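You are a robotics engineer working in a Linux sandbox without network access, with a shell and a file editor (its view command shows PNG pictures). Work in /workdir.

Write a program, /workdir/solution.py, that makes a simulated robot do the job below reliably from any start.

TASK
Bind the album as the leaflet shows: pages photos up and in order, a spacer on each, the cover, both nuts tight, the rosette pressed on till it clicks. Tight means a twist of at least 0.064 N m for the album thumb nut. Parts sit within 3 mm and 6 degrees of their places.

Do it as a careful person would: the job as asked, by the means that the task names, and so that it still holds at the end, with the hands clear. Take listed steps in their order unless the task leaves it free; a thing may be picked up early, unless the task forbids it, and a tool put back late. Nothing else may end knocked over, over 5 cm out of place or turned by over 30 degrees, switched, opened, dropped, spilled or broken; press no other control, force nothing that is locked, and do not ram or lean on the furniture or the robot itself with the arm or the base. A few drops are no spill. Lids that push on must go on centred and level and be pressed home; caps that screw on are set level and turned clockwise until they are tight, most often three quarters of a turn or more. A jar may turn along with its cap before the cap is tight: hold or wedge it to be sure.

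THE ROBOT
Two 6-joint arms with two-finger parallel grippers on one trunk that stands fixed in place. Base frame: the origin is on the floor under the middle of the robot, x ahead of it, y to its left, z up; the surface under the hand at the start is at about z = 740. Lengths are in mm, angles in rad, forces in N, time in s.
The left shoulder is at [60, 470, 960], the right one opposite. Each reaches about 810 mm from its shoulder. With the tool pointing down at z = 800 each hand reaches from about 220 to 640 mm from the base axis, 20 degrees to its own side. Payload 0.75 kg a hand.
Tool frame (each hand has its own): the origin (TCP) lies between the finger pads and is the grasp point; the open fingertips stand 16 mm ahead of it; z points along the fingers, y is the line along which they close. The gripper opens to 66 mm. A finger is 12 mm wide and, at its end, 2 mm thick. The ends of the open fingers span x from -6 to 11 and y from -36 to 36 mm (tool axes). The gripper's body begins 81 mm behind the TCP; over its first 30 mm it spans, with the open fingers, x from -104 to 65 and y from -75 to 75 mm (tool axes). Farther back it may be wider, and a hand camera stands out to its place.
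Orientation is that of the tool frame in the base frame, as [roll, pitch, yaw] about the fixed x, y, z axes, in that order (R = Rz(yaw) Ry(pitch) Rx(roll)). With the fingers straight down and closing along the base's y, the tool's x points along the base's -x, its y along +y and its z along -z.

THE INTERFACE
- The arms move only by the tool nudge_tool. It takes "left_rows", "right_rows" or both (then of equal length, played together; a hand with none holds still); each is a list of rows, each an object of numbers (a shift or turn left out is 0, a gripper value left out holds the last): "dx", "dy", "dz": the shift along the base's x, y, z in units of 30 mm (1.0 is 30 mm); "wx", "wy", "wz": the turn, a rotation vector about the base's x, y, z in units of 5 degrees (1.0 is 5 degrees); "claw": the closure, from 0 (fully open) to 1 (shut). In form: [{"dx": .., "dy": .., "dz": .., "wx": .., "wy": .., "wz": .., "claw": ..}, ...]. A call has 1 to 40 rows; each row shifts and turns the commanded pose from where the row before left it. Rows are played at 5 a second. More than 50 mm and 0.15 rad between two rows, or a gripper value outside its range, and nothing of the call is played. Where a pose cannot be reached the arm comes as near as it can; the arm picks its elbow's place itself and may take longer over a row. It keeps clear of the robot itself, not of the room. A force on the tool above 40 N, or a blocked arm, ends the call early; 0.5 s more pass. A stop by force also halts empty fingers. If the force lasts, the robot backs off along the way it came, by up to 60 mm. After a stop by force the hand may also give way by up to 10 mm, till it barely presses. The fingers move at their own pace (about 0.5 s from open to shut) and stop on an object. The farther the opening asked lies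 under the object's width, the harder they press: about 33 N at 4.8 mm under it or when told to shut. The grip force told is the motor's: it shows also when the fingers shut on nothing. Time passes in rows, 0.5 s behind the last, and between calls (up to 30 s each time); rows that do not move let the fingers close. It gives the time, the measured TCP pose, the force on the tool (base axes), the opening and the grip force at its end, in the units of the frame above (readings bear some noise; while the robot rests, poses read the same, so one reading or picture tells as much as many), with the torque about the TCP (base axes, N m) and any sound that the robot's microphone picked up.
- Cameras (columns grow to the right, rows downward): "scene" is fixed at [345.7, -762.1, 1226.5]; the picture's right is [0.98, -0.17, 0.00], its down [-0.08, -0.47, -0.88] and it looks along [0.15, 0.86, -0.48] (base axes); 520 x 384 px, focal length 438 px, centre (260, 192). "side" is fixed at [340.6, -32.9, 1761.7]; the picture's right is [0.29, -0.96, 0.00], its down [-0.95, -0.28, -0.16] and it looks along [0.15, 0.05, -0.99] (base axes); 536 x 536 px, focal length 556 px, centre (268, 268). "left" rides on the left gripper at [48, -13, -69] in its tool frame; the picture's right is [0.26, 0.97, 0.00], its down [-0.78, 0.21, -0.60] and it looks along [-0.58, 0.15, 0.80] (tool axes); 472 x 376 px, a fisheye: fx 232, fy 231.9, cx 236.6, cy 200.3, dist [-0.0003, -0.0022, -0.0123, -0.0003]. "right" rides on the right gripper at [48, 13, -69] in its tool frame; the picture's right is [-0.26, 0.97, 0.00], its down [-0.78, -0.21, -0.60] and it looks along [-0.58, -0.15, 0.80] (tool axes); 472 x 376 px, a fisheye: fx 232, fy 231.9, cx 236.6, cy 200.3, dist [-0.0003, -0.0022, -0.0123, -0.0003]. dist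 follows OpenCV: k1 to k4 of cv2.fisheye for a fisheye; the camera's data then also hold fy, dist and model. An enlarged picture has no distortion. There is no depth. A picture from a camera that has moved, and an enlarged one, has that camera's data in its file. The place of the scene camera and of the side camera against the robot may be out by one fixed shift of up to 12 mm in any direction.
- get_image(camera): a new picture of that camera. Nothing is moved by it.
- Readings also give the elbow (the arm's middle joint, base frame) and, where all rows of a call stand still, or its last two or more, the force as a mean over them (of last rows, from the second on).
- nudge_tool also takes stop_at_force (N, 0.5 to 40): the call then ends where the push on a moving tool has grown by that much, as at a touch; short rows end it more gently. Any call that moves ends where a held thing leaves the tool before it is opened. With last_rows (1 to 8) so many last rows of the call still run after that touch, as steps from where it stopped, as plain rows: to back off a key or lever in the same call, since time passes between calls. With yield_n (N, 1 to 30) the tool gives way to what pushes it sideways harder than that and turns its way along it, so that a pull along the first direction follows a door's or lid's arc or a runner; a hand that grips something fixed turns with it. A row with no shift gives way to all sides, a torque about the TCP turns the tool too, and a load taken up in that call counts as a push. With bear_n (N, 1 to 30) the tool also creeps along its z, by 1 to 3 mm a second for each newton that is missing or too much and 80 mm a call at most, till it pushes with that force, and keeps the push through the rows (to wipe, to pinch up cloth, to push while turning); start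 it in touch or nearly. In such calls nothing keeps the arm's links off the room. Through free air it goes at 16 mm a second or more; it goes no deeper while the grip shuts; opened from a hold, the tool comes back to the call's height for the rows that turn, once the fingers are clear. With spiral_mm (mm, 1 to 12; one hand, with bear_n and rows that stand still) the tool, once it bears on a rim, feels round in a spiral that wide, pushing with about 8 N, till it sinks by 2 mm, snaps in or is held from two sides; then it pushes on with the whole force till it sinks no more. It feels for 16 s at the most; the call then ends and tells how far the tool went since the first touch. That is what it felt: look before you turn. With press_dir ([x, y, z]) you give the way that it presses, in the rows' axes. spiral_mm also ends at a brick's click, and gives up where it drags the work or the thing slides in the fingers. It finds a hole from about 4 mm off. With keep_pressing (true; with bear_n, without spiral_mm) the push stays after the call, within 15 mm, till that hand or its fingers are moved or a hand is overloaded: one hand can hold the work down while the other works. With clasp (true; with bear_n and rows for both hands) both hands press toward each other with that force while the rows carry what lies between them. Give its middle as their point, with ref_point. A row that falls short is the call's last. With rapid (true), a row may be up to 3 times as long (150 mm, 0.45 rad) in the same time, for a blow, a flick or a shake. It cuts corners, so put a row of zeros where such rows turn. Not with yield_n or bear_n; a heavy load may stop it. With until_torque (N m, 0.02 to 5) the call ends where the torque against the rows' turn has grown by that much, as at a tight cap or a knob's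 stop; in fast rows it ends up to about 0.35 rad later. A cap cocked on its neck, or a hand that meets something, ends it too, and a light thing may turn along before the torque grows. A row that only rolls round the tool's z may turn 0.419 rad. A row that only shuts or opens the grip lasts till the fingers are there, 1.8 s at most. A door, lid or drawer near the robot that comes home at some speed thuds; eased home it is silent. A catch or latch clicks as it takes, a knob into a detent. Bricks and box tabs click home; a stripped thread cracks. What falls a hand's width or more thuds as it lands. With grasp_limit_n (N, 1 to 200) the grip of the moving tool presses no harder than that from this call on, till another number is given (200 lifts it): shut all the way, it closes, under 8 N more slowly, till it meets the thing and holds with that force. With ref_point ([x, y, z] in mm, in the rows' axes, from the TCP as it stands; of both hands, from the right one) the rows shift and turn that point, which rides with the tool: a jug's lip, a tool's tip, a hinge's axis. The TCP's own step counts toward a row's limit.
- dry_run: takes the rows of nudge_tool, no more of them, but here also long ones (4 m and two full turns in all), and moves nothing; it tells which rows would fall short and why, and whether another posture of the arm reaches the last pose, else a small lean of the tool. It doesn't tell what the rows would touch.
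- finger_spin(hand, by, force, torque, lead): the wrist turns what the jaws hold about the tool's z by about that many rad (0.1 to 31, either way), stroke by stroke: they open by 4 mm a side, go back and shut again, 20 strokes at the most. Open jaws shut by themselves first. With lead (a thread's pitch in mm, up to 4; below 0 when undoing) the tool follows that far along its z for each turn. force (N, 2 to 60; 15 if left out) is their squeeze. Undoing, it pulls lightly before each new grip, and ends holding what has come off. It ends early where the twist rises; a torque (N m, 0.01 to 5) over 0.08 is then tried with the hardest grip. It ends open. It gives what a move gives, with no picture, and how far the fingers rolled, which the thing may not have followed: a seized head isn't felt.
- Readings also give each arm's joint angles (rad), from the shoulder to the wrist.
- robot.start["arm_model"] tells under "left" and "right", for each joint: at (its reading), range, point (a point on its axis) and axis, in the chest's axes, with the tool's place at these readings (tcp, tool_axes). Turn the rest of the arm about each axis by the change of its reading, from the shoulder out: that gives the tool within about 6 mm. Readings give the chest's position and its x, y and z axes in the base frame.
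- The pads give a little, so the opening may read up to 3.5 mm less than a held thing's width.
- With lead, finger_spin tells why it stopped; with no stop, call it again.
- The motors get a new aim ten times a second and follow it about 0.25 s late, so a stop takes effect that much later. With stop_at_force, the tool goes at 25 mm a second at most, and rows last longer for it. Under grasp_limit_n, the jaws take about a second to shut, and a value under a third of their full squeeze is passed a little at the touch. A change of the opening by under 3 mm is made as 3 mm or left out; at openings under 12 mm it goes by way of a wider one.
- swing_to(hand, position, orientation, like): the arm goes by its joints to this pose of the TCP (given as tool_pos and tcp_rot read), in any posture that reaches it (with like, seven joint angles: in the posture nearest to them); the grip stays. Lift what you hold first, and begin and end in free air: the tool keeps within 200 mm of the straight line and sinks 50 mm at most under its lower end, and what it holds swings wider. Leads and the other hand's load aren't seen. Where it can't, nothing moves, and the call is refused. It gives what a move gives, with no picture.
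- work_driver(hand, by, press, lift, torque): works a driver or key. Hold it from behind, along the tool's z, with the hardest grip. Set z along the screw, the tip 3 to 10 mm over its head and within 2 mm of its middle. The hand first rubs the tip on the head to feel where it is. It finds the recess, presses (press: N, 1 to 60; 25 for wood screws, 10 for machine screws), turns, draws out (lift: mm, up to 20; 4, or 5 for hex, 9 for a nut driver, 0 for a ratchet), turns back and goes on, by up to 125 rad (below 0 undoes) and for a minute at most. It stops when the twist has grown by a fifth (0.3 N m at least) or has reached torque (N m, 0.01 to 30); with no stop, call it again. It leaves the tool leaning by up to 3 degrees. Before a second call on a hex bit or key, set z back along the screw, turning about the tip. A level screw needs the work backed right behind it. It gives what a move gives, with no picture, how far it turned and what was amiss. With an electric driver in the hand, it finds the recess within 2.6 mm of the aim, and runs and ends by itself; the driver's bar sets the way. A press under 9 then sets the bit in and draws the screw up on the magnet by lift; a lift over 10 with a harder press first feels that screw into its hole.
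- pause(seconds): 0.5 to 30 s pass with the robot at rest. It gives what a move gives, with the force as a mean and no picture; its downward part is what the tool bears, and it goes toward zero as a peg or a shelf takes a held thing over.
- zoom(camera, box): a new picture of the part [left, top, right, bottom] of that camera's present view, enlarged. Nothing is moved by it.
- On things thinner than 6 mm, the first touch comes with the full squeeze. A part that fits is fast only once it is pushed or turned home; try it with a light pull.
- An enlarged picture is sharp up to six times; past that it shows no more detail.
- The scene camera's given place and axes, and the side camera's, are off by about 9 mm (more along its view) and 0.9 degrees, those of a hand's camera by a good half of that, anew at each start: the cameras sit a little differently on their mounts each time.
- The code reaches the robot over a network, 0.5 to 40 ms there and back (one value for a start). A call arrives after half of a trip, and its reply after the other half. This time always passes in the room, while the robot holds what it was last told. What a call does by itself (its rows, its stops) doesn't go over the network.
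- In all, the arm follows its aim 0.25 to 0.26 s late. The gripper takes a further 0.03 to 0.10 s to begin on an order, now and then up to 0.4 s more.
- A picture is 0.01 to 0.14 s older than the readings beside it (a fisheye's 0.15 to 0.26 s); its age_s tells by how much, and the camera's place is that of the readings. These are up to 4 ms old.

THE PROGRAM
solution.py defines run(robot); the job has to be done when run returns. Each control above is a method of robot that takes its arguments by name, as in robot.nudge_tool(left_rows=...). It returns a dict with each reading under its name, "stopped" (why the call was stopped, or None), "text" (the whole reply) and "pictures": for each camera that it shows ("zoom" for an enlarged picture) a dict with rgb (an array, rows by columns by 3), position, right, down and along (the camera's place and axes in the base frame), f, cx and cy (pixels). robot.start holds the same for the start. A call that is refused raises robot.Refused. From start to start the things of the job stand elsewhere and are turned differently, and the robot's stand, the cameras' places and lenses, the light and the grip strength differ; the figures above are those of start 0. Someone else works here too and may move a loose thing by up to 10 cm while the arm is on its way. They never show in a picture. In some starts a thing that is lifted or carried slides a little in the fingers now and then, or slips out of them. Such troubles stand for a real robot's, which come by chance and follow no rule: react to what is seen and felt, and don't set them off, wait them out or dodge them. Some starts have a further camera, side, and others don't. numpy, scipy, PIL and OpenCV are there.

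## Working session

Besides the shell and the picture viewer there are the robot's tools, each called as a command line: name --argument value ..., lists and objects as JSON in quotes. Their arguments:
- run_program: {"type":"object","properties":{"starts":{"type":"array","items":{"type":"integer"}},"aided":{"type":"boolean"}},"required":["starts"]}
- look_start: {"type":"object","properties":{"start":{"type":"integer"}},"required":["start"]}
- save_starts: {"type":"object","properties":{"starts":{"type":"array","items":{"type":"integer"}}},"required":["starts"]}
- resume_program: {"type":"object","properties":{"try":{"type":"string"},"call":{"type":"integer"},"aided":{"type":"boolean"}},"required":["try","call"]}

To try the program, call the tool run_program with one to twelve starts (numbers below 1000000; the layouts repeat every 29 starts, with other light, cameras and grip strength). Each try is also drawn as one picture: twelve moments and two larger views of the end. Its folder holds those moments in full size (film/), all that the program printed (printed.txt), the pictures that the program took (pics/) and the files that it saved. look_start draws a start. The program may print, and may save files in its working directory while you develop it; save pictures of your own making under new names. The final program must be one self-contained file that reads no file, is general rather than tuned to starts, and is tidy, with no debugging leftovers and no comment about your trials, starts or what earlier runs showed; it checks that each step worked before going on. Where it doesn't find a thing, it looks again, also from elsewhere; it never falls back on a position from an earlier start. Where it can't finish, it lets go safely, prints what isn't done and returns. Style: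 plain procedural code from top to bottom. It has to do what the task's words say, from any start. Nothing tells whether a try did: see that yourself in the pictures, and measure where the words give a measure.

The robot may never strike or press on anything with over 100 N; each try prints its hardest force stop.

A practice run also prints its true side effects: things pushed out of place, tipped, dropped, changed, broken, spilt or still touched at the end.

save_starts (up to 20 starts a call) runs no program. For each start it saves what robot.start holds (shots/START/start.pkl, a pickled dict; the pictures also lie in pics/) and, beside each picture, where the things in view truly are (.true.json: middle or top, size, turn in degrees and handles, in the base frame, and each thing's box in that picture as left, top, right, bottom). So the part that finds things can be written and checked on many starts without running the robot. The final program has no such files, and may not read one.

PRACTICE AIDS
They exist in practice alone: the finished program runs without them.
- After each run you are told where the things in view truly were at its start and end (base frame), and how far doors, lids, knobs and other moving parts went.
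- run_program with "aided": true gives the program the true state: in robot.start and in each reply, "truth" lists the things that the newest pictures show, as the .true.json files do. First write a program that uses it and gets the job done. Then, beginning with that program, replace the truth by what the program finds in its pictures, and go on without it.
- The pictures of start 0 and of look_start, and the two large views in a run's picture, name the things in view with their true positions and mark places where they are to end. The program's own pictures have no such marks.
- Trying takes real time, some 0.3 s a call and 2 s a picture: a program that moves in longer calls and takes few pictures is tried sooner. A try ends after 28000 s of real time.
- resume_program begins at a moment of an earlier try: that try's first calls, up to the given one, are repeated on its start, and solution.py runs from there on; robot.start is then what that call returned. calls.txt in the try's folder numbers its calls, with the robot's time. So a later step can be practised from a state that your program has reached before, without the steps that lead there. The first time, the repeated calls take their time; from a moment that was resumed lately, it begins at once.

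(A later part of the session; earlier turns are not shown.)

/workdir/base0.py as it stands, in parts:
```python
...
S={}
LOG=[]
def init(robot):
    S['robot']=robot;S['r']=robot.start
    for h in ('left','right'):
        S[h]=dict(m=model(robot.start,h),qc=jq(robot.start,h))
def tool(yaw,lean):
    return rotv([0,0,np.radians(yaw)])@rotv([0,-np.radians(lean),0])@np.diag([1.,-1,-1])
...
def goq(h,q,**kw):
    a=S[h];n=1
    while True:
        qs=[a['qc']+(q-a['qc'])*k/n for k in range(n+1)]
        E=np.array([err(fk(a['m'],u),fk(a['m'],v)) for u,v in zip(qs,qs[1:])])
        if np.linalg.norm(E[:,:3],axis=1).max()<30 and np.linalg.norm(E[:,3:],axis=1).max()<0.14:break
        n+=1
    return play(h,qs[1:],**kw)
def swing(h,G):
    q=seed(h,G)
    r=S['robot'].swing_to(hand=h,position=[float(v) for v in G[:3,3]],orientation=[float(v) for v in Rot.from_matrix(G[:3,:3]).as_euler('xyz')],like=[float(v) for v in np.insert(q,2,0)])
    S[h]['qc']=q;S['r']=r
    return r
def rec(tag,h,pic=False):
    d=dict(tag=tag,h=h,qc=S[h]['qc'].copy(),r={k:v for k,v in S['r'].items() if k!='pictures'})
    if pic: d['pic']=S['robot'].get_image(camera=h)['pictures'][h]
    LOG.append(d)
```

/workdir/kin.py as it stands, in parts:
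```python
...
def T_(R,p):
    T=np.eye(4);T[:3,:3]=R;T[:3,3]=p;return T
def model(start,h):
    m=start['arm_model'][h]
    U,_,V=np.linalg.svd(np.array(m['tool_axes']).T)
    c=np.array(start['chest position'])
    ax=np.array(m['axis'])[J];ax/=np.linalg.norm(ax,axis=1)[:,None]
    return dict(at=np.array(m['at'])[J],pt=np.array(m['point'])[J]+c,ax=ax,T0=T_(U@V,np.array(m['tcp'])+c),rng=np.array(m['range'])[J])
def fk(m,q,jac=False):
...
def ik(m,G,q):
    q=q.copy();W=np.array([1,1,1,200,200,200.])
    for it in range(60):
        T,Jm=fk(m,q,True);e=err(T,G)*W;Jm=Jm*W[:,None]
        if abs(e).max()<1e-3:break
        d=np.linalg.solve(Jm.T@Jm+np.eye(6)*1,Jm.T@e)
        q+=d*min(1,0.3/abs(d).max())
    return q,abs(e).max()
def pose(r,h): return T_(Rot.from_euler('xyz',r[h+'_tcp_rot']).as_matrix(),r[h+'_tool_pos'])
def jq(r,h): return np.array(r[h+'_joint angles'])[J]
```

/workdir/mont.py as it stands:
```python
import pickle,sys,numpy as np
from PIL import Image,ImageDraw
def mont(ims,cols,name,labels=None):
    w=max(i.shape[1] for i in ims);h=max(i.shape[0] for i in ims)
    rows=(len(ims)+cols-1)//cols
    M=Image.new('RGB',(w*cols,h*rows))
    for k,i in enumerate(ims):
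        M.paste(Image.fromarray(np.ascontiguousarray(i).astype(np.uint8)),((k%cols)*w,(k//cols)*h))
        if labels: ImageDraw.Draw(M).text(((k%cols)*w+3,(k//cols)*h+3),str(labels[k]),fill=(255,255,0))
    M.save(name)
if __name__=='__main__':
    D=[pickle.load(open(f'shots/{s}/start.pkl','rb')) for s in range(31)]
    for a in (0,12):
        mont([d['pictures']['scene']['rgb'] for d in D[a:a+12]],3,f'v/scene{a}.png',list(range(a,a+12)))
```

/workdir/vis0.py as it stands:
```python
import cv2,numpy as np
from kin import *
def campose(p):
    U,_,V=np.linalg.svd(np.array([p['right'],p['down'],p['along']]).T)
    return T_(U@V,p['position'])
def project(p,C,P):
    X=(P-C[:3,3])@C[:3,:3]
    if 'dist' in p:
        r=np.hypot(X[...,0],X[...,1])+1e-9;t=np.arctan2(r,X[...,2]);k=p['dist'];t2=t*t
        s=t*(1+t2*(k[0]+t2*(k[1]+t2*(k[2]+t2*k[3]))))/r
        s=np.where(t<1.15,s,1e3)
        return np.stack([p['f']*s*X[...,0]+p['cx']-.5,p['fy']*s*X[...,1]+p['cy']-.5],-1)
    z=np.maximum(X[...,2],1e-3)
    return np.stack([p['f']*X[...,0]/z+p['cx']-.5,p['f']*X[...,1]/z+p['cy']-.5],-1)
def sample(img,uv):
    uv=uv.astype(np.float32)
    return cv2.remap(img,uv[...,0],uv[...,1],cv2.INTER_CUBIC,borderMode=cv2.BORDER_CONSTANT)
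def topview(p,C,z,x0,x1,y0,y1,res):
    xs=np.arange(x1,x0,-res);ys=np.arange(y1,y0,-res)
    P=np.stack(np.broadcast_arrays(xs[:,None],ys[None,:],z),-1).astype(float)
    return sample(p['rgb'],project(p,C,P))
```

View /workdir/start0/pics/000_scene.png

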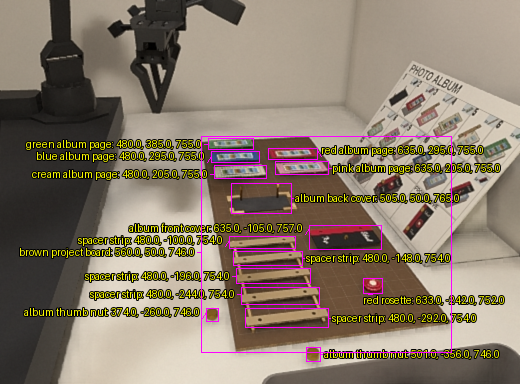

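View /workdir/start0/pics/000_side.png

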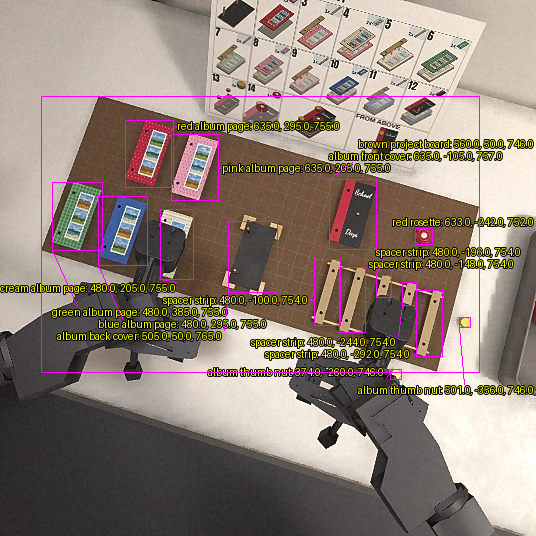

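```bash
cd /workdir && cat > t11.py <<'E'
from mont import *
from vis0 import *
D=[pickle.load(open(f'shots/{s}/start.pkl','rb')) for s in range(31)]
mont([d['pictures'][h]['rgb'] for d in D[:3] for h in('left','right')],3,'v/a.png')
for d in D[:12]:
    for h in('left','right'):
        p=d['pictures'][h];M=np.linalg.inv(pose(d,h))@campose(p)
        print(h,M[:3,3].round(1),M[:3,2].round(3),M[:3,0].round(3),p['f'],p['fy'],p['cx'],p['cy'],p['dist'],p['rgb'].shape,d[h+'_opening'])
E
python3 t11.py; ls runs/*/ | head -60
```

```text
left [ 47.8 -12.8 -70.3] [-0.576  0.152  0.803] [0.256 0.967 0.   ] 232.0 231.9 236.6 200.3 [-0.0003 -0.0022 -0.0123 -0.0003] (376, 472, 3) 66.1
right [ 48.2  11.9 -69.4] [-0.576 -0.153  0.803] [-0.256  0.967  0.   ] 232.0 231.9 236.6 200.3 [-0.0003 -0.0022 -0.0123 -0.0003] (376, 472, 3) 66.1
left [ 47.5 -12.8 -70.1] [-0.578  0.151  0.802] [0.256 0.967 0.003] 232.0 231.9 236.6 200.3 [-0.0003 -0.0022 -0.0123 -0.0003] (376, 472, 3) 65.9
right [ 47.   13.1 -69.3] [-0.578 -0.154  0.801] [-0.256  0.967  0.001] 232.0 231.9 236.6 200.3 [-0.0003 -0.0022 -0.0123 -0.0003] (376, 472, 3) 65.9
left [ 47.9 -12.8 -70.2] [-0.575  0.153  0.803] [ 0.256  0.967 -0.001] 232.0 231.9 236.6 200.3 [-0.0003 -0.0022 -0.0123 -0.0003] (376, 472, 3) 65.9
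right [ 48.   12.  -69.3] [-0.576 -0.152  0.803] [-0.254  0.967  0.001] 232.0 231.9 236.6 200.3 [-0.0003 -0.0022 -0.0123 -0.0003] (376, 472, 3) 65.9
left [ 48.  -12.  -70.6] [-0.576  0.153  0.803] [ 0.256  0.967 -0.001] 232.0 231.9 236.6 200.3 [-0.0003 -0.0022 -0.0123 -0.0003] (376, 472, 3) 66.0
right [ 48.3  13.4 -69.3] [-0.577 -0.153  0.802] [-0.257  0.967 -0.   ] 232.0 231.9 236.6 200.3 [-0.0003 -0.0022 -0.0123 -0.0003] (376, 472, 3) 66.0
left [ 47.3 -12.7 -70.2] [-0.576  0.155  0.802] [ 0.256  0.967 -0.003] 232.0 231.9 236.6 200.3 [-0.0003 -0.0022 -0.0123 -0.0003] (376, 472, 3) 66.0
right [ 46.9  13.  -69.7] [-0.576 -0.151  0.803] [-0.257  0.966 -0.003] 232.0 231.9 236.6 200.3 [-0.0003 -0.0022 -0.0123 -0.0003] (376, 472, 3) 66.0
left [ 48.  -12.7 -70. ] [-0.577  0.154  0.802] [ 0.255  0.967 -0.002] 232.0 231.9 236.6 200.3 [-0.0003 -0.0022 -0.0123 -0.0003] (376, 472, 3) 65.9
right [ 47.   12.8 -69.6] [-0.577 -0.152  0.802] [-0.256  0.967 -0.001] 232.0 231.9 236.6 200.3 [-0.0003 -0.0022 -0.0123 -0.0003] (376, 472, 3) 65.9
left [ 47.4 -12.6 -70.5] [-0.577  0.154  0.802] [ 0.256  0.967 -0.001] 232.0 231.9 236.6 200.3 [-0.0003 -0.0022 -0.0123 -0.0003] (376, 472, 3) 66.0
right [ 47.1  12.3 -69.6] [-0.577 -0.151  0.803] [-0.255  0.967 -0.001] 232.0 231.9 236.6 200.3 [-0.0003 -0.0022 -0.0123 -0.0003] (376, 472, 3) 66.0
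left [ 47.9 -13.  -70.4] [-0.578  0.151  0.802] [0.254 0.967 0.001] 232.0 231.9 236.6 200.3 [-0.0003 -0.0022 -0.0123 -0.0003] (376, 472, 3) 65.9
right [ 47.7  11.9 -69.2] [-0.577 -0.154  0.802] [-0.257  0.966  0.001] 232.0 231.9 236.6 200.3 [-0.0003 -0.0022 -0.0123 -0.0003] (376, 472, 3) 65.9
left [ 47.6 -12.3 -70.6] [-0.577  0.153  0.802] [0.257 0.966 0.001] 232.0 231.9 236.6 200.3 [-0.0003 -0.0022 -0.0123 -0.0003] (376, 472, 3) 65.9
right [ 47.2  12.9 -69.4] [-0.577 -0.153  0.802] [-0.257  0.966 -0.   ] 232.0 231.9 236.6 200.3 [-0.0003 -0.0022 -0.0123 -0.0003] (376, 472, 3) 65.9
left [ 48.1 -12.4 -70.2] [-0.576  0.153  0.803] [ 0.256  0.967 -0.   ] 232.0 231.9 236.6 200.3 [-0.0003 -0.0022 -0.0123 -0.0003] (376, 472, 3) 66.1
right [ 48.3  13.3 -69.5] [-0.576 -0.153  0.803] [-0.256  0.967  0.001] 232.0 231.9 236.6 200.3 [-0.0003 -0.0022 -0.0123 -0.0003] (376, 472, 3) 66.1
left [ 47.8 -12.2 -70.6] [-0.577  0.155  0.802] [ 0.258  0.966 -0.001] 232.0 231.9 236.6 200.3 [-0.0003 -0.0022 -0.0123 -0.0003] (376, 472, 3) 66.0
right [ 46.8  13.4 -69.3] [-0.576 -0.152  0.803] [-0.255  0.967 -0.   ] 232.0 231.9 236.6 200.3 [-0.0003 -0.0022 -0.0123 -0.0003] (376, 472, 3) 66.0
left [ 48.1 -12.6 -70.3] [-0.578  0.152  0.802] [0.256 0.967 0.001] 232.0 231.9 236.6 200.3 [-0.0003 -0.0022 -0.0123 -0.0003] (376, 472, 3) 66.1
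right [ 48.8  12.6 -69.5] [-0.577 -0.153  0.802] [-0.257  0.966 -0.001] 232.0 231.9 236.6 200.3 [-0.0003 -0.0022 -0.0123 -0.0003] (376, 472, 3) 66.1
runs/003_start0/:
back.png
calls.txt
film
film.png
front.png
lback.png
leaf.png
leaf1.png
leaf2.png
pages.png
pics
printed.txt
ros.png
sback.png
sfront.png
sleaf.png
solution.py
spages.png
sspacer.png

runs/004_start0/:
calls.txt
film
film.png
grip.png
grip2.png
l1.png
log.pkl
pics
printed.txt
solution.py

runs/005_start0/:
calls.txt
film
film.png
log.pkl
pics
printed.txt
solution.py

runs/006_start0/:
calls.txt
film
film.png
log.pkl
pics
printed.txt
solution.py

runs/007_start0/:
calls.txt
film
film.png
log.pkl
pics
printed.txt
solution.py
```

View /workdir/v/a.png

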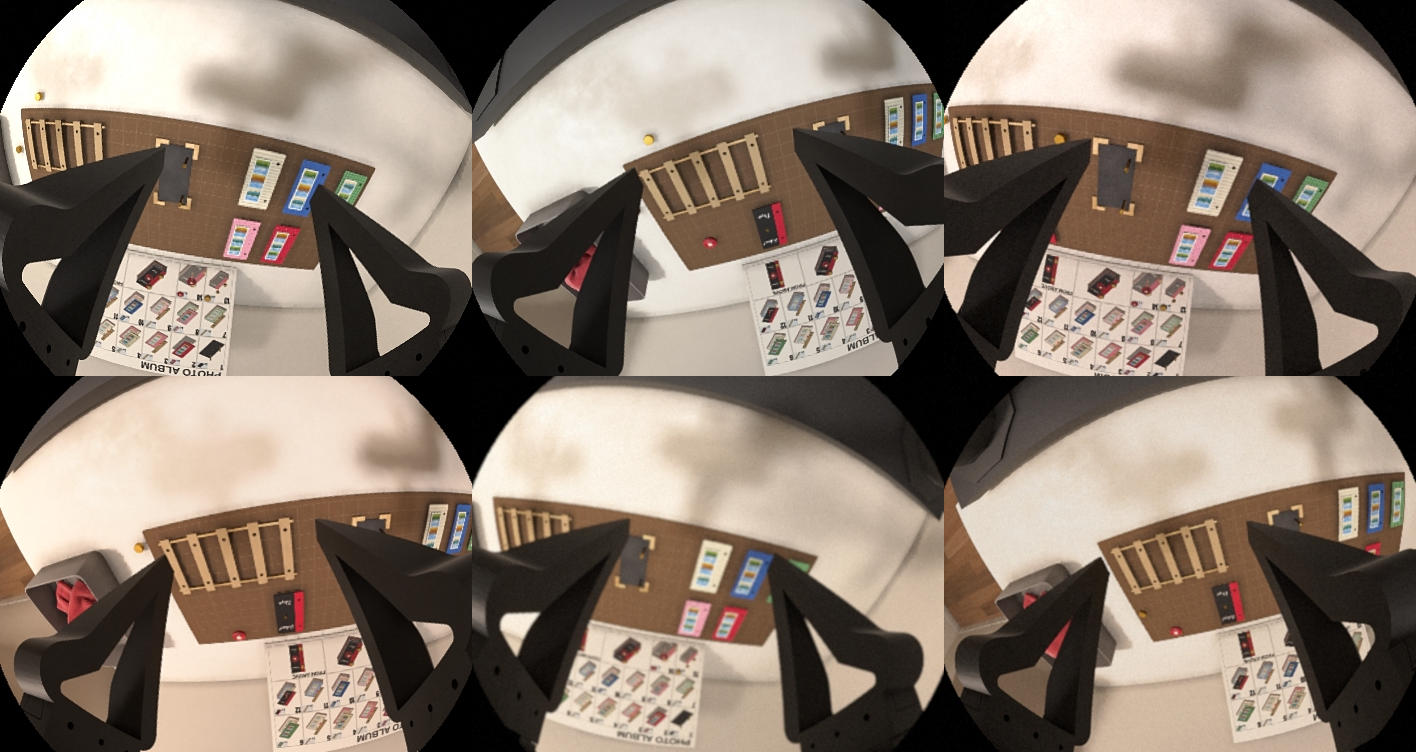

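```bash
cd /workdir && cat > t12.py <<'E'
from mont import *
from vis1 import *
np.set_printoptions(suppress=True,linewidth=160)
st=pickle.load(open('shots/0/start.pkl','rb'))
for run in('005','007'):
  L=pickle.load(open(f'runs/{run}_start0/log.pkl','rb'))
  L=L if isinstance(L,list) else L[-1]
  for d in L:
    if 'pic' in d:
        h=d['h'];p=d['pic'];M=np.linalg.inv(pose(d['r'],h))@campose(p)
        m=model(st,h);M2=np.linalg.inv(fk(m,jq(d['r'],h)))@campose(p)
        print(run,d['tag'],h,M[:3,3].round(1),M[:3,2].round(4),M2[:3,3].round(1),M2[:3,2].round(4),p['position'],d['r'][h+'_tool_pos'])
E
python3 t12.py | cut -c1-230 | head -70
```

```text
Traceback (most recent call last):
  File "/workdir/t12.py", line 7, in <module>
    L=L if isinstance(L,list) else L[-1]
                                   ~^^^^
KeyError: -1
```

View /workdir/runs/004_start0/grip.png

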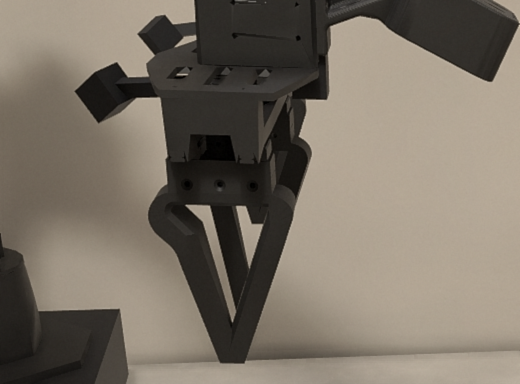

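```bash
cd /workdir && python3 - <<'E'
import pickle
for run in('005','007'):
  L=pickle.load(open(f'runs/{run}_start0/log.pkl','rb'));print(L.keys())
E
sed -i "s/L=L if isinstance(L,list) else L\[-1\]/L=[v for v in L.values() if isinstance(v,list)][0]/" t12.py; python3 t12.py | cut -c1-230 | head -70
```

```text
dict_keys(['log', 'start'])
dict_keys(['log', 'start'])
005 start right [ 48.2  11.9 -69.4] [-0.5765 -0.153   0.8027] [ 48.   11.7 -69.7] [-0.5765 -0.1533  0.8026] [ 277.5 -124.6 1110.7] [325.1, -137.3, 1041.0]
005 park right [ 47.3  13.  -69.4] [-0.5767 -0.153   0.8025] [ 47.5  13.2 -69.8] [-0.5767 -0.1534  0.8024] [ 350.8 -312.  1025.9] [328.6, -299.8, 944.8]
005 start left [ 47.9 -12.9 -70.3] [-0.5768  0.153   0.8024] [ 47.7 -12.8 -70.4] [-0.5767  0.1518  0.8027] [ 283.7  109.7 1112.2] [331.2, 123.0, 1041.7]
005 park left [ 47.7 -12.5 -70.1] [-0.5768  0.1532  0.8024] [ 47.9 -12.6 -70.1] [-0.5772  0.1529  0.8022] [ 350.2  311.5 1026. ] [328.0, 300.0, 944.0]
005 pose left [ 48.4 -12.2 -69.9] [-0.5776  0.1528  0.8019] [ 48.5 -12.  -70. ] [-0.5772  0.1533  0.8021] [ 484.2  212.7 1027.1] [475.3, 201.5, 942.4]
005 pose left [ 48.1 -12.4 -70.1] [-0.577   0.1524  0.8024] [ 48.  -12.5 -70.1] [-0.5779  0.1529  0.8017] [481.9 262.1 942.9] [479.2, 250.2, 857.9]
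005 pose left [ 48.3 -12.4 -69.9] [-0.5773  0.1532  0.802 ] [ 48.2 -12.2 -70.3] [-0.5773  0.1525  0.8021] [628.5 244.4 935.5] [624.5, 233.0, 850.5]
005 pose left [ 47.9 -12.4 -70.1] [-0.577   0.1534  0.8022] [ 47.9 -11.9 -69.9] [-0.5772  0.153   0.8021] [630.9 243.  891.1] [627.6, 231.2, 806.2]
005 pose left [ 48.3 -12.4 -70.2] [-0.5776  0.1532  0.8018] [ 47.9 -12.8 -69.9] [-0.5783  0.1525  0.8015] [480.  342.9 882. ] [475.8, 331.5, 796.8]
005 pose left [ 48.3 -12.3 -69.7] [-0.5789  0.1537  0.8008] [ 47.9 -12.2 -69.7] [-0.5784  0.153   0.8012] [478.8 185.1 887.5] [475.4, 173.9, 802.6]
005 pose left [ 48.1 -12.4 -70. ] [-0.5777  0.1522  0.8019] [ 48.3 -12.6 -70.3] [-0.5774  0.1529  0.802 ] [501.1  64.4 935.2] [497.9, 52.8, 850.2]
005 pose left [ 47.9 -12.4 -69.9] [-0.5764  0.1534  0.8026] [ 48.2 -12.2 -70.4] [-0.5774  0.1535  0.8019] [501.5  63.6 901.5] [498.5, 51.6, 816.7]
005 pose left [ 48.3 -12.  -70. ] [-0.5768  0.1528  0.8025] [ 48.6 -11.8 -71. ] [-0.5761  0.1539  0.8028] [494.7  34.3 896.3] [495.1, 23.0, 811.2]
005 pose left [ 47.9 -12.5 -70. ] [-0.5777  0.1544  0.8015] [ 47.8 -12.5 -69.9] [-0.5777  0.1542  0.8015] [527.   50.6 873.4] [494.5, 56.6, 794.3]
005 pose left [ 48.2 -12.4 -70.2] [-0.5755  0.1537  0.8033] [ 49.1 -12.2 -70.7] [-0.5749  0.1536  0.8037] [505.7  61.1 880.6] [495.0, 53.9, 795.5]
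005 pose left [ 48.4 -12.5 -69.9] [-0.5772  0.1532  0.8021] [ 48.6 -12.1 -70.1] [-0.5764  0.1539  0.8026] [511.8  59.7 896.6] [499.7, 56.1, 811.6]
005 pose left [ 48.  -12.3 -70. ] [-0.5775  0.1534  0.8018] [ 47.7 -12.2 -70.4] [-0.5777  0.1529  0.8018] [351.9  15.7 891.4] [348.4, 5.2, 806.3]
005 pose left [ 47.9 -12.3 -69.8] [-0.5789  0.153   0.8009] [ 47.5 -12.4 -70.2] [-0.5785  0.1514  0.8015] [396.5  16.  881.9] [348.6, 5.1, 811.9]
005 pose left [ 47.9 -12.3 -70.2] [-0.5774  0.153   0.802 ] [ 47.7 -12.  -69.9] [-0.5774  0.1518  0.8022] [390.8 176.8 878.6] [344.9, 199.7, 809.8]
005 sweep0 left [ 48.4 -12.1 -70.4] [-0.5778  0.1527  0.8018] [ 47.9 -12.3 -70.1] [-0.5779  0.1514  0.8019] [498.9  65.1 915.4] [495.4, 54.1, 829.9]
005 sweep0 left [ 47.9 -12.6 -70.2] [-0.5774  0.1524  0.8021] [ 48.5 -12.8 -70.3] [-0.5768  0.1527  0.8025] [497.4  63.3 915.3] [494.2, 51.8, 830.2]
005 sweep0 left [ 48.4 -12.2 -70.1] [-0.5773  0.1529  0.8021] [ 48.2 -12.7 -70. ] [-0.5773  0.1516  0.8023] [495.8  61.4 915.5] [492.1, 50.5, 830.2]
005 sweep0 left [ 48.3 -12.5 -70.2] [-0.5767  0.1539  0.8023] [ 48.5 -12.4 -70.3] [-0.5766  0.1532  0.8025] [495.   59.5 915.7] [491.4, 48.5, 830.4]
005 sweep0 left [ 48.5 -12.4 -70. ] [-0.5781  0.1534  0.8014] [ 48.6 -12.3 -70.3] [-0.5764  0.1537  0.8026] [495.1  59.3 915.7] [491.4, 48.4, 830.4]
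005 sweep0 left [ 48.2 -12.6 -69.9] [-0.5773  0.1525  0.8022] [ 48.6 -12.5 -70. ] [-0.5766  0.153   0.8026] [496.7  60.  915.6] [493.3, 48.3, 830.6]
005 sweep0 left [ 48.3 -12.4 -70. ] [-0.5774  0.1527  0.8021] [ 48.3 -12.7 -69.8] [-0.5776  0.1515  0.8022] [498.   62.1 915.4] [494.2, 50.9, 830.3]
005 sweep0 left [ 47.9 -12.4 -70.1] [-0.5761  0.1535  0.8028] [ 48.8 -12.5 -70.7] [-0.5761  0.1538  0.8027] [499.   63.5 915.2] [495.4, 52.4, 830.2]
005 sweep0 left [ 48.  -12.5 -70.3] [-0.5763  0.1533  0.8027] [ 48.6 -12.2 -70.8] [-0.5764  0.1535  0.8026] [500.8  65.4 915.2] [497.3, 54.2, 830.0]
005 sweep0 left [ 48.1 -12.4 -70.1] [-0.5761  0.1527  0.803 ] [ 48.9 -12.5 -70.6] [-0.576   0.154   0.8028] [502.8  67.4 915.2] [499.2, 56.3, 830.1]
005 sweep0 left [ 47.7 -12.6 -70.1] [-0.5772  0.153   0.8021] [ 48.2 -12.9 -70.3] [-0.5772  0.152   0.8023] [503.8  68.9 915.2] [500.6, 57.7, 830.3]
005 sweep0 left [ 47.9 -12.4 -69.9] [-0.5764  0.1529  0.8027] [ 48.3 -12.5 -70.3] [-0.5767  0.1533  0.8025] [505.4  70.5 915.2] [501.9, 59.5, 830.3]
005 sweep0 left [ 47.9 -12.3 -69.9] [-0.5766  0.1531  0.8026] [ 48.3 -12.7 -70.2] [-0.5768  0.1527  0.8025] [505.5  70.7 915.2] [502.0, 59.8, 830.3]
005 sweep0 left [ 47.8 -12.3 -69.8] [-0.577   0.153   0.8023] [ 48.2 -12.7 -69.8] [-0.5774  0.1526  0.8021] [505.   69.6 915.4] [501.7, 58.5, 830.7]
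005 sweep0 left [ 47.6 -12.4 -70.1] [-0.5764  0.1527  0.8028] [ 48.2 -12.9 -69.9] [-0.5769  0.1524  0.8025] [503.   67.2 915.4] [499.8, 55.9, 830.6]
005 sweep0 left [ 48.3 -12.5 -70.2] [-0.5778  0.1535  0.8016] [ 48.4 -12.7 -69.9] [-0.5774  0.1537  0.8018] [501.5  65.7 915.6] [497.9, 54.3, 830.3]
005 sweep1 left [ 48.2 -12.5 -70.3] [-0.5773  0.1526  0.8021] [ 48.8 -12.4 -70.4] [-0.577   0.1543  0.8021] [501.6  65.5 911.7] [497.8, 54.9, 826.3]
005 sweep1 left [ 47.9 -12.6 -70. ] [-0.5767  0.1529  0.8025] [ 47.9 -12.8 -69.5] [-0.5784  0.1513  0.8016] [501.1  66.2 906.4] [497.0, 55.9, 821.4]
005 sweep1 left [ 48.2 -12.5 -69.9] [-0.5773  0.152   0.8023] [ 48.1 -12.6 -69.8] [-0.5777  0.152   0.802 ] [500.9  66.2 902.3] [496.4, 56.0, 817.2]
005 sweep1 left [ 48.2 -12.4 -70.3] [-0.5769  0.153   0.8023] [ 48.5 -12.8 -70.5] [-0.5772  0.153   0.8022] [500.2  66.6 894.6] [494.9, 57.7, 809.1]
005 sweep1 left [ 48.1 -12.6 -69.7] [-0.5781  0.1532  0.8014] [ 48.5 -12.6 -70.2] [-0.5768  0.1542  0.8022] [500.5  67.  895.2] [495.1, 58.3, 810.2]
005 sweep1 left [ 48.1 -12.5 -70. ] [-0.5775  0.1529  0.802 ] [ 48.6 -12.3 -70.5] [-0.5769  0.153   0.8023] [500.3  67.  895.4] [495.0, 58.1, 810.2]
005 sweep1 left [ 48.3 -12.4 -69.9] [-0.5774  0.1525  0.8021] [ 48.7 -12.3 -70.6] [-0.5766  0.1553  0.8021] [500.4  66.8 895.5] [494.9, 57.9, 810.3]
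005 sweep1 left [ 48.3 -12.5 -70.1] [-0.5761  0.1531  0.8029] [ 47.9 -12.5 -70. ] [-0.5772  0.1539  0.802 ] [500.5  66.  900.3] [495.5, 56.4, 814.9]
005 sweep1 left [ 47.9 -12.6 -69.8] [-0.5771  0.153   0.8022] [ 48.4 -12.4 -70.6] [-0.5767  0.1542  0.8023] [500.8  66.  904.1] [496.5, 55.7, 819.3]
005 sweep1 left [ 48.2 -12.4 -70.1] [-0.5772  0.1525  0.8023] [ 48.2 -12.5 -70.2] [-0.5774  0.1527  0.802 ] [501.1  65.9 908. ] [497.0, 55.6, 822.8]
005 sweep1 left [ 48.1 -12.4 -69.9] [-0.5775  0.1534  0.8019] [ 48.4 -12.  -70.4] [-0.5765  0.1537  0.8025] [501.8  64.3 917.9] [498.8, 52.5, 833.0]
005 sweep1 left [ 48.  -12.3 -70.4] [-0.5767  0.1522  0.8027] [ 48.1 -12.4 -70.1] [-0.5774  0.1527  0.802 ] [501.4  65.  922. ] [498.8, 53.2, 836.8]
005 sweep1 left [ 48.  -12.6 -70.1] [-0.5776  0.1524  0.802 ] [ 48.3 -12.3 -70.3] [-0.5772  0.1529  0.8022] [501.5  64.5 922.4] [498.9, 52.4, 837.4]
005 sweep1 left [ 48.2 -12.3 -70.1] [-0.5786  0.1535  0.8011] [ 48.3 -12.2 -70.4] [-0.5772  0.154   0.802 ] [501.8  63.8 922.8] [499.3, 51.9, 837.7]
005 sweep1 left [ 48.  -12.5 -70.3] [-0.5769  0.1523  0.8025] [ 48.  -12.3 -70.5] [-0.5775  0.1544  0.8016] [501.2  64.3 922.3] [498.5, 52.3, 837.1]
005 sweep1 left [ 48.  -12.5 -69.9] [-0.5768  0.1523  0.8026] [ 48.2 -12.3 -70.1] [-0.5774  0.1524  0.8021] [501.5  63.9 919.9] [498.5, 51.9, 835.1]
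005 sweep2 left [ 48.  -12.5 -70. ] [-0.5775  0.1534  0.8018] [ 47.6 -12.4 -69.9] [-0.5783  0.1529  0.8014] [500.5  65.4 917.6] [497.6, 53.9, 832.6]
005 sweep2 left [ 48.  -12.4 -69.8] [-0.577   0.1533  0.8022] [ 47.9 -12.3 -69.9] [-0.5772  0.1526  0.8022] [500.3  65.7 915.8] [496.9, 54.7, 831.0]
005 sweep2 left [ 48.1 -12.4 -70.1] [-0.5771  0.1531  0.8022] [ 48.5 -12.3 -70.5] [-0.5767  0.1534  0.8024] [499.5  66.9 913.2] [495.8, 56.4, 828.0]
005 sweep2 left [ 48.1 -12.5 -69.9] [-0.577   0.1531  0.8023] [ 48.2 -12.3 -70.5] [-0.5769  0.1531  0.8023] [498.1  68.5 910. ] [493.8, 58.5, 824.9]
005 sweep2 left [ 48.2 -12.4 -70.1] [-0.5778  0.1532  0.8016] [ 48.2 -12.3 -70.5] [-0.5769  0.1536  0.8022] [497.7  68.8 908.4] [492.9, 59.5, 823.1]
005 sweep2 left [ 48.  -12.3 -70.1] [-0.5769  0.1539  0.8022] [ 48.1 -12.  -70.4] [-0.5769  0.155   0.8019] [498.   68.8 908.6] [493.7, 59.3, 823.4]
005 sweep2 left [ 47.9 -12.6 -70. ] [-0.5775  0.1529  0.802 ] [ 47.9 -12.4 -70.3] [-0.5775  0.1529  0.8019] [498.6  68.  910.2] [494.6, 57.9, 825.2]
005 sweep2 left [ 48.  -12.2 -70.3] [-0.5769  0.1523  0.8025] [ 48.  -12.  -70.4] [-0.5777  0.1533  0.8017] [499.3  66.  911.8] [495.4, 55.8, 826.5]
005 sweep2 left [ 47.7 -12.5 -70.1] [-0.5771  0.1535  0.8021] [ 47.9 -12.1 -70.1] [-0.5771  0.1538  0.8021] [500.1  65.4 913.1] [496.9, 54.3, 828.2]
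005 sweep2 left [ 48.3 -12.4 -70. ] [-0.5773  0.1535  0.802 ] [ 48.3 -12.1 -70.2] [-0.5768  0.152   0.8026] [502.4  62.8 918.8] [499.4, 51.2, 833.7]
005 sweep2 left [ 48.  -12.5 -70.1] [-0.5767  0.1542  0.8022] [ 47.8 -12.3 -70. ] [-0.5773  0.1535  0.802 ] [503.5  61.3 922.3] [501.3, 48.8, 837.4]
005 sweep2 left [ 48.3 -12.4 -69.9] [-0.5783  0.1527  0.8014] [ 47.9 -12.5 -69.8] [-0.5773  0.1521  0.8023] [504.4  60.7 924.2] [502.3, 47.8, 839.3]
005 sweep2 left [ 47.9 -12.2 -70.1] [-0.5778  0.152   0.8019] [ 47.7 -12.1 -70.1] [-0.579   0.1525  0.801 ] [504.2  60.2 923.7] [502.6, 47.4, 838.9]
005 sweep2 left [ 48.  -12.4 -69.9] [-0.5778  0.1532  0.8017] [ 47.9 -12.2 -69.9] [-0.5778  0.1524  0.8018] [503.1  61.2 920.2] [500.7, 48.5, 835.5]
005 sweep2 left [ 47.8 -12.5 -69.9] [-0.5772  0.1532  0.8021] [ 47.7 -12.3 -69.7] [-0.5779  0.1531  0.8016] [503.   61.6 919.9] [500.6, 49.1, 835.2]
005 sweep2 left [ 48.1 -12.4 -70. ] [-0.5769  0.1527  0.8024] [ 48.  -12.1 -70. ] [-0.577   0.1539  0.8021] [501.5  63.9 915.9] [498.5, 52.3, 830.9]
005 sweep3 left [ 48.3 -12.5 -70. ] [-0.5772  0.1523  0.8023] [ 48.8 -12.2 -70.9] [-0.5763  0.1534  0.8027] [501.4  64.  915.6] [498.0, 52.3, 830.5]
005 sweep3 left [ 48.4 -12.6 -70. ] [-0.5778  0.1537  0.8016] [ 48.5 -12.  -70.7] [-0.577   0.1541  0.8021] [500.8  63.8 914.7] [497.0, 51.7, 829.6]
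005 sweep3 left [ 48.1 -12.5 -69.6] [-0.5782  0.1538  0.8013] [ 48.3 -12.2 -70.4] [-0.577   0.1542  0.8021] [500.3  64.4 913.8] [496.1, 52.6, 829.2]Exception ignored on flushing sys.stdout:
BrokenPipeError: [Errno 32] Broken pipe
```

```bash
cd /workdir && cat > exp.py <<'E'
def run(robot):
    init(robot)
    for h,s in(('left',1),('right',-1)):
        swing(h,T_(tool(0,33),[270,190*s,860]))
    for claw in (0,0.33,0.66,1):
        r=robot.nudge_tool(left_rows=[{'claw':claw}]*5,right_rows=[{'claw':claw}]*5);S['r']=r
        for h in('left','right'):
            rec(('fing',claw),h,True)
            LOG[-1]['zoom']=robot.zoom(camera=h,box=[120,80,360,272])['pictures']['zoom']
    for h,s in(('left',1),('right',-1)):
        goq(h,ik(S[h]['m'],T_(tool(0,42),[430,190*s,970]),S[h]['qc'])[0])
        S['r']=robot.pause(seconds=0.6)
    for h in('left','right'): rec('survey',h,True)
    pickle.dump(dict(log=LOG,start=robot.start),open('log.pkl','wb'))
E
cat kin.py base0.py exp.py > solution.py
```

```text
(no output)
```

run_program --starts '[1,2,5,13]'

```text
start 1: the program ran to its end; ended at 18 s after 28 calls; force stops 0; side effects: none; picture: runs/008_start1/film.png
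truly, at the start (base frame, mm): red album page middle [635.0, 295.0, 755.0], turned -90.0 degrees; spacer strip middle [480.0, -100.0, 754.0], turned -90.0 degrees; cream album page middle [480.0, 205.0, 755.0], turned -90.0 degrees; spacer strip middle [480.0, -148.0, 754.0], turned -90.0 degrees; green album page middle [480.0, 385.0, 755.0], turned -90.0 degrees; spacer strip middle [480.0, -196.0, 754.0], turned -90.0 degrees; pink album page middle [635.0, 205.0, 755.0], turned -90.0 degrees; spacer strip middle [480.0, -244.0, 754.0], turned -90.0 degrees; blue album page middle [480.0, 295.0, 755.0], turned -90.0 degrees; spacer strip middle [480.0, -292.0, 754.0], turned -90.0 degrees; album front cover middle [635.0, -105.0, 757.0], turned -90.0 degrees; album thumb nut middle [445.0, -41.0, 752.0], turned -41.0 degrees; album thumb nut middle [428.0, -348.0, 746.0], turned -21.0 degrees; red rosette middle [690.0, -222.0, 752.0], turned -56.0 degrees; album back cover middle [505.0, 50.0, 765.0], turned -90.0 degrees; brown project board middle [560.0, 50.0, 746.0], turned -90.0 degrees
truly, at the end (base frame, mm): red album page middle [635.0, 295.0, 755.0], turned -90.0 degrees; spacer strip middle [480.0, -100.0, 754.0], turned -90.0 degrees; cream album page middle [480.0, 205.0, 755.0], turned -90.0 degrees; spacer strip middle [480.0, -148.0, 754.0], turned -90.0 degrees; green album page middle [480.0, 385.0, 755.0], turned -90.0 degrees; spacer strip middle [480.0, -196.0, 754.0], turned -90.0 degrees; pink album page middle [635.0, 205.0, 755.0], turned -90.0 degrees; spacer strip middle [480.0, -244.0, 754.0], turned -90.0 degrees; blue album page middle [480.0, 295.0, 755.0], turned -90.0 degrees; spacer strip middle [480.0, -292.0, 754.0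], turned -90.0 degrees; album front cover middle [635.0, -105.0, 757.0], turned -90.0 degrees; album thumb nut middle [445.0, -41.0, 752.0], turned -41.0 degrees; album thumb nut middle [428.0, -348.0, 746.0], turned -21.0 degrees; red rosette middle [690.0, -222.0, 752.0], turned -56.0 degrees; album back cover middle [505.0, 50.0, 765.0], turned -90.0 degrees; brown project board middle [560.0, 50.0, 746.0], turned -90.0 degrees

start 2: the program ran to its end; ended at 19 s after 28 calls; force stops 0; side effects: none; picture: runs/008_start2/film.png
truly, at the start (base frame, mm): red album page middle [635.0, 245.0, 755.0], turned -90.0 degrees; spacer strip middle [480.0, -150.0, 754.0], turned -90.0 degrees; cream album page middle [480.0, 155.0, 755.0], turned -90.0 degrees; spacer strip middle [480.0, -198.0, 754.0], turned -90.0 degrees; green album page middle [480.0, 335.0, 755.0], turned -90.0 degrees; spacer strip middle [480.0, -246.0, 754.0], turned -90.0 degrees; pink album page middle [635.0, 155.0, 755.0], turned -90.0 degrees; spacer strip middle [480.0, -294.0, 754.0], turned -90.0 degrees; blue album page middle [480.0, 245.0, 755.0], turned -90.0 degrees; spacer strip middle [480.0, -342.0, 754.0], turned -90.0 degrees; album front cover middle [635.0, -155.0, 757.0], turned -90.0 degrees; album thumb nut middle [468.0, -64.0, 752.0], turned 36.0 degrees; album thumb nut middle [604.0, -360.0, 752.0], turned 33.0 degrees; red rosette middle [687.0, -302.0, 752.0], turned 116.0 degrees; album back cover middle [505.0, 0.0, 765.0], turned -90.0 degrees; brown project board middle [560.0, 0.0, 746.0], turned -90.0 degrees
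truly, at the end (base frame, mm): red album page middle [635.0, 245.0, 755.0], turned -90.0 degrees; spacer strip middle [480.0, -150.0, 754.0], turned -90.0 degrees; cream album page middle [480.0, 155.0, 755.0], turned -90.0 degrees; spacer strip middle [480.0, -198.0, 754.0], turned -90.0 degrees; green album page middle [480.0, 335.0, 755.0], turned -90.0 degrees; spacer strip middle [480.0, -246.0, 754.0], turned -90.0 degrees; pink album page middle [635.0, 155.0, 755.0], turned -90.0 degrees; spacer strip middle [480.0, -294.0, 754.0], turned -90.0 degrees; blue album page middle [480.0, 245.0, 755.0], turned -90.0 degrees; spacer strip middle [480.0, -342.0, 754.0], turned -90.0 degrees; album front cover middle [635.0, -155.0, 757.0], turned -90.0 degrees; album thumb nut middle [468.0, -64.0, 752.0], turned 36.0 degrees; album thumb nut middle [604.0, -360.0, 752.0], turned 33.0 degrees; red rosette middle [687.0, -302.0, 752.0], turned 116.0 degrees; album back cover middle [505.0, 0.0, 765.0], turned -90.0 degrees; brown project board middle [560.0, 0.0, 746.0], turned -90.0 degrees

start 5: the program ran to its end; ended at 18 s after 28 calls; force stops 0; side effects: none; picture: runs/008_start5/film.png
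truly, at the start (base frame, mm): red album page middle [685.0, 245.0, 755.0], turned -90.0 degrees; spacer strip middle [530.0, -150.0, 754.0], turned -90.0 degrees; cream album page middle [530.0, 155.0, 755.0], turned -90.0 degrees; spacer strip middle [530.0, -198.0, 754.0], turned -90.0 degrees; green album page middle [530.0, 335.0, 755.0], turned -90.0 degrees; spacer strip middle [530.0, -246.0, 754.0], turned -90.0 degrees; pink album page middle [685.0, 155.0, 755.0], turned -90.0 degrees; spacer strip middle [530.0, -294.0, 754.0], turned -90.0 degrees; blue album page middle [530.0, 245.0, 755.0], turned -90.0 degrees; spacer strip middle [530.0, -342.0, 754.0], turned -90.0 degrees; album front cover middle [685.0, -155.0, 757.0], turned -90.0 degrees; album thumb nut middle [499.0, -111.0, 752.0], turned -113.0 degrees; album thumb nut middle [388.0, -344.0, 746.0], turned -33.0 degrees; red rosette middle [659.0, -328.0, 752.0], turned -145.0 degrees; album back cover middle [555.0, 0.0, 765.0], turned -90.0 degrees; brown project board middle [610.0, 0.0, 746.0], turned -90.0 degrees
truly, at the end (base frame, mm): red album page middle [685.0, 245.0, 755.0], turned -90.0 degrees; spacer strip middle [530.0, -150.0, 754.0], turned -90.0 degrees; cream album page middle [530.0, 155.0, 755.0], turned -90.0 degrees; spacer strip middle [530.0, -198.0, 754.0], turned -90.0 degrees; green album page middle [530.0, 335.0, 755.0], turned -90.0 degrees; spacer strip middle [530.0, -246.0, 754.0], turned -90.0 degrees; pink album page middle [685.0, 155.0, 755.0], turned -90.0 degrees; spacer strip middle [530.0, -294.0, 754.0], turned -90.0 degrees; blue album page middle [530.0, 245.0, 755.0], turned -90.0 degrees; spacer strip middle [530.0, -342.0, 754.0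], turned -90.0 degrees; album front cover middle [685.0, -155.0, 757.0], turned -90.0 degrees; album thumb nut middle [499.0, -111.0, 752.0], turned -113.0 degrees; album thumb nut middle [388.0, -344.0, 746.0], turned -33.0 degrees; red rosette middle [659.0, -328.0, 752.0], turned -145.0 degrees; album back cover middle [555.0, 0.0, 765.0], turned -90.0 degrees; brown project board middle [610.0, 0.0, 746.0], turned -90.0 degrees

start 13: the program ran to its end; ended at 18 s after 28 calls; force stops 0; side effects: none; picture: runs/008_start13/film.png
truly, at the start (base frame, mm): red album page middle [635.0, 195.0, 755.0], turned -90.0 degrees; spacer strip middle [480.0, -200.0, 754.0], turned -90.0 degrees; cream album page middle [480.0, 105.0, 755.0], turned -90.0 degrees; spacer strip middle [480.0, -248.0, 754.0], turned -90.0 degrees; green album page middle [480.0, 285.0, 755.0], turned -90.0 degrees; spacer strip middle [480.0, -296.0, 754.0], turned -90.0 degrees; pink album page middle [635.0, 105.0, 755.0], turned -90.0 degrees; spacer strip middle [480.0, -344.0, 754.0], turned -90.0 degrees; blue album page middle [480.0, 195.0, 755.0], turned -90.0 degrees; spacer strip middle [480.0, -392.0, 754.0], turned -90.0 degrees; album front cover middle [635.0, -205.0, 757.0], turned -90.0 degrees; album thumb nut middle [410.0, -440.0, 746.0], turned -148.0 degrees; album thumb nut middle [449.0, -111.0, 752.0], turned -70.0 degrees; red rosette middle [670.0, -361.0, 752.0], turned 165.0 degrees; album back cover middle [505.0, -50.0, 765.0], turned -90.0 degrees; brown project board middle [560.0, -50.0, 746.0], turned -90.0 degrees
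truly, at the end (base frame, mm): red album page middle [635.0, 195.0, 755.0], turned -90.0 degrees; spacer strip middle [480.0, -200.0, 754.0], turned -90.0 degrees; cream album page middle [480.0, 105.0, 755.0], turned -90.0 degrees; spacer strip middle [480.0, -248.0, 754.0], turned -90.0 degrees; green album page middle [480.0, 285.0, 755.0], turned -90.0 degrees; spacer strip middle [480.0, -296.0, 754.0], turned -90.0 degrees; pink album page middle [635.0, 105.0, 755.0], turned -90.0 degrees; spacer strip middle [480.0, -344.0, 754.0], turned -90.0 degrees; blue album page middle [480.0, 195.0, 755.0], turned -90.0 degrees; spacer strip middle [480.0, -392.0, 754.0], turned -90.0 degrees; album front cover middle [635.0, -205.0, 757.0], turned -90.0 degrees; album thumb nut middle [410.0, -440.0, 746.0], turned -148.0 degrees; album thumb nut middle [449.0, -111.0, 752.0], turned -70.0 degrees; red rosette middle [670.0, -361.0, 752.0], turned 165.0 degrees; album back cover middle [505.0, -50.0, 765.0], turned -90.0 degrees; brown project board middle [560.0, -50.0, 746.0], turned -90.0 degrees
```

```bash
cd /workdir && cat > t13.py <<'E'
from mont import *
from vis1 import *
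L=pickle.load(open('runs/008_start1/log.pkl','rb'))['log']
mont([d['pic']['rgb'] for d in L if d['h']=='left'][:4]+[d['zoom']['rgb'] for d in L if d['h']=='left' and 'zoom' in d],4,'v/a.png')
print([d['r']['left_opening'] for d in L if d['h']=='left'],{k:v for k,v in L[0]['zoom'].items() if k!='rgb'})
ims=[]
for s in (1,2,5,13):
    L=pickle.load(open(f'runs/008_start{s}/log.pkl','rb'))['log']
    ims+=[d['pic']['rgb'] for d in L if d['tag']=='survey']
mont(ims,4,'v/b.png')
E
python3 t13.py
```

```text
[65.9, 44.1, 21.8, 0.0, 0.0] {'position': array([273.3, 204.5, 938. ]), 'right': array([ 0.2224, -0.9675,  0.12  ]), 'down': array([-0.9734, -0.2133,  0.0841]), 'along': array([-0.0557, -0.1355, -0.9892]), 'f': 369.9, 'cx': 227.5, 'cy': 289.1, 'age_s': 0.227}
```

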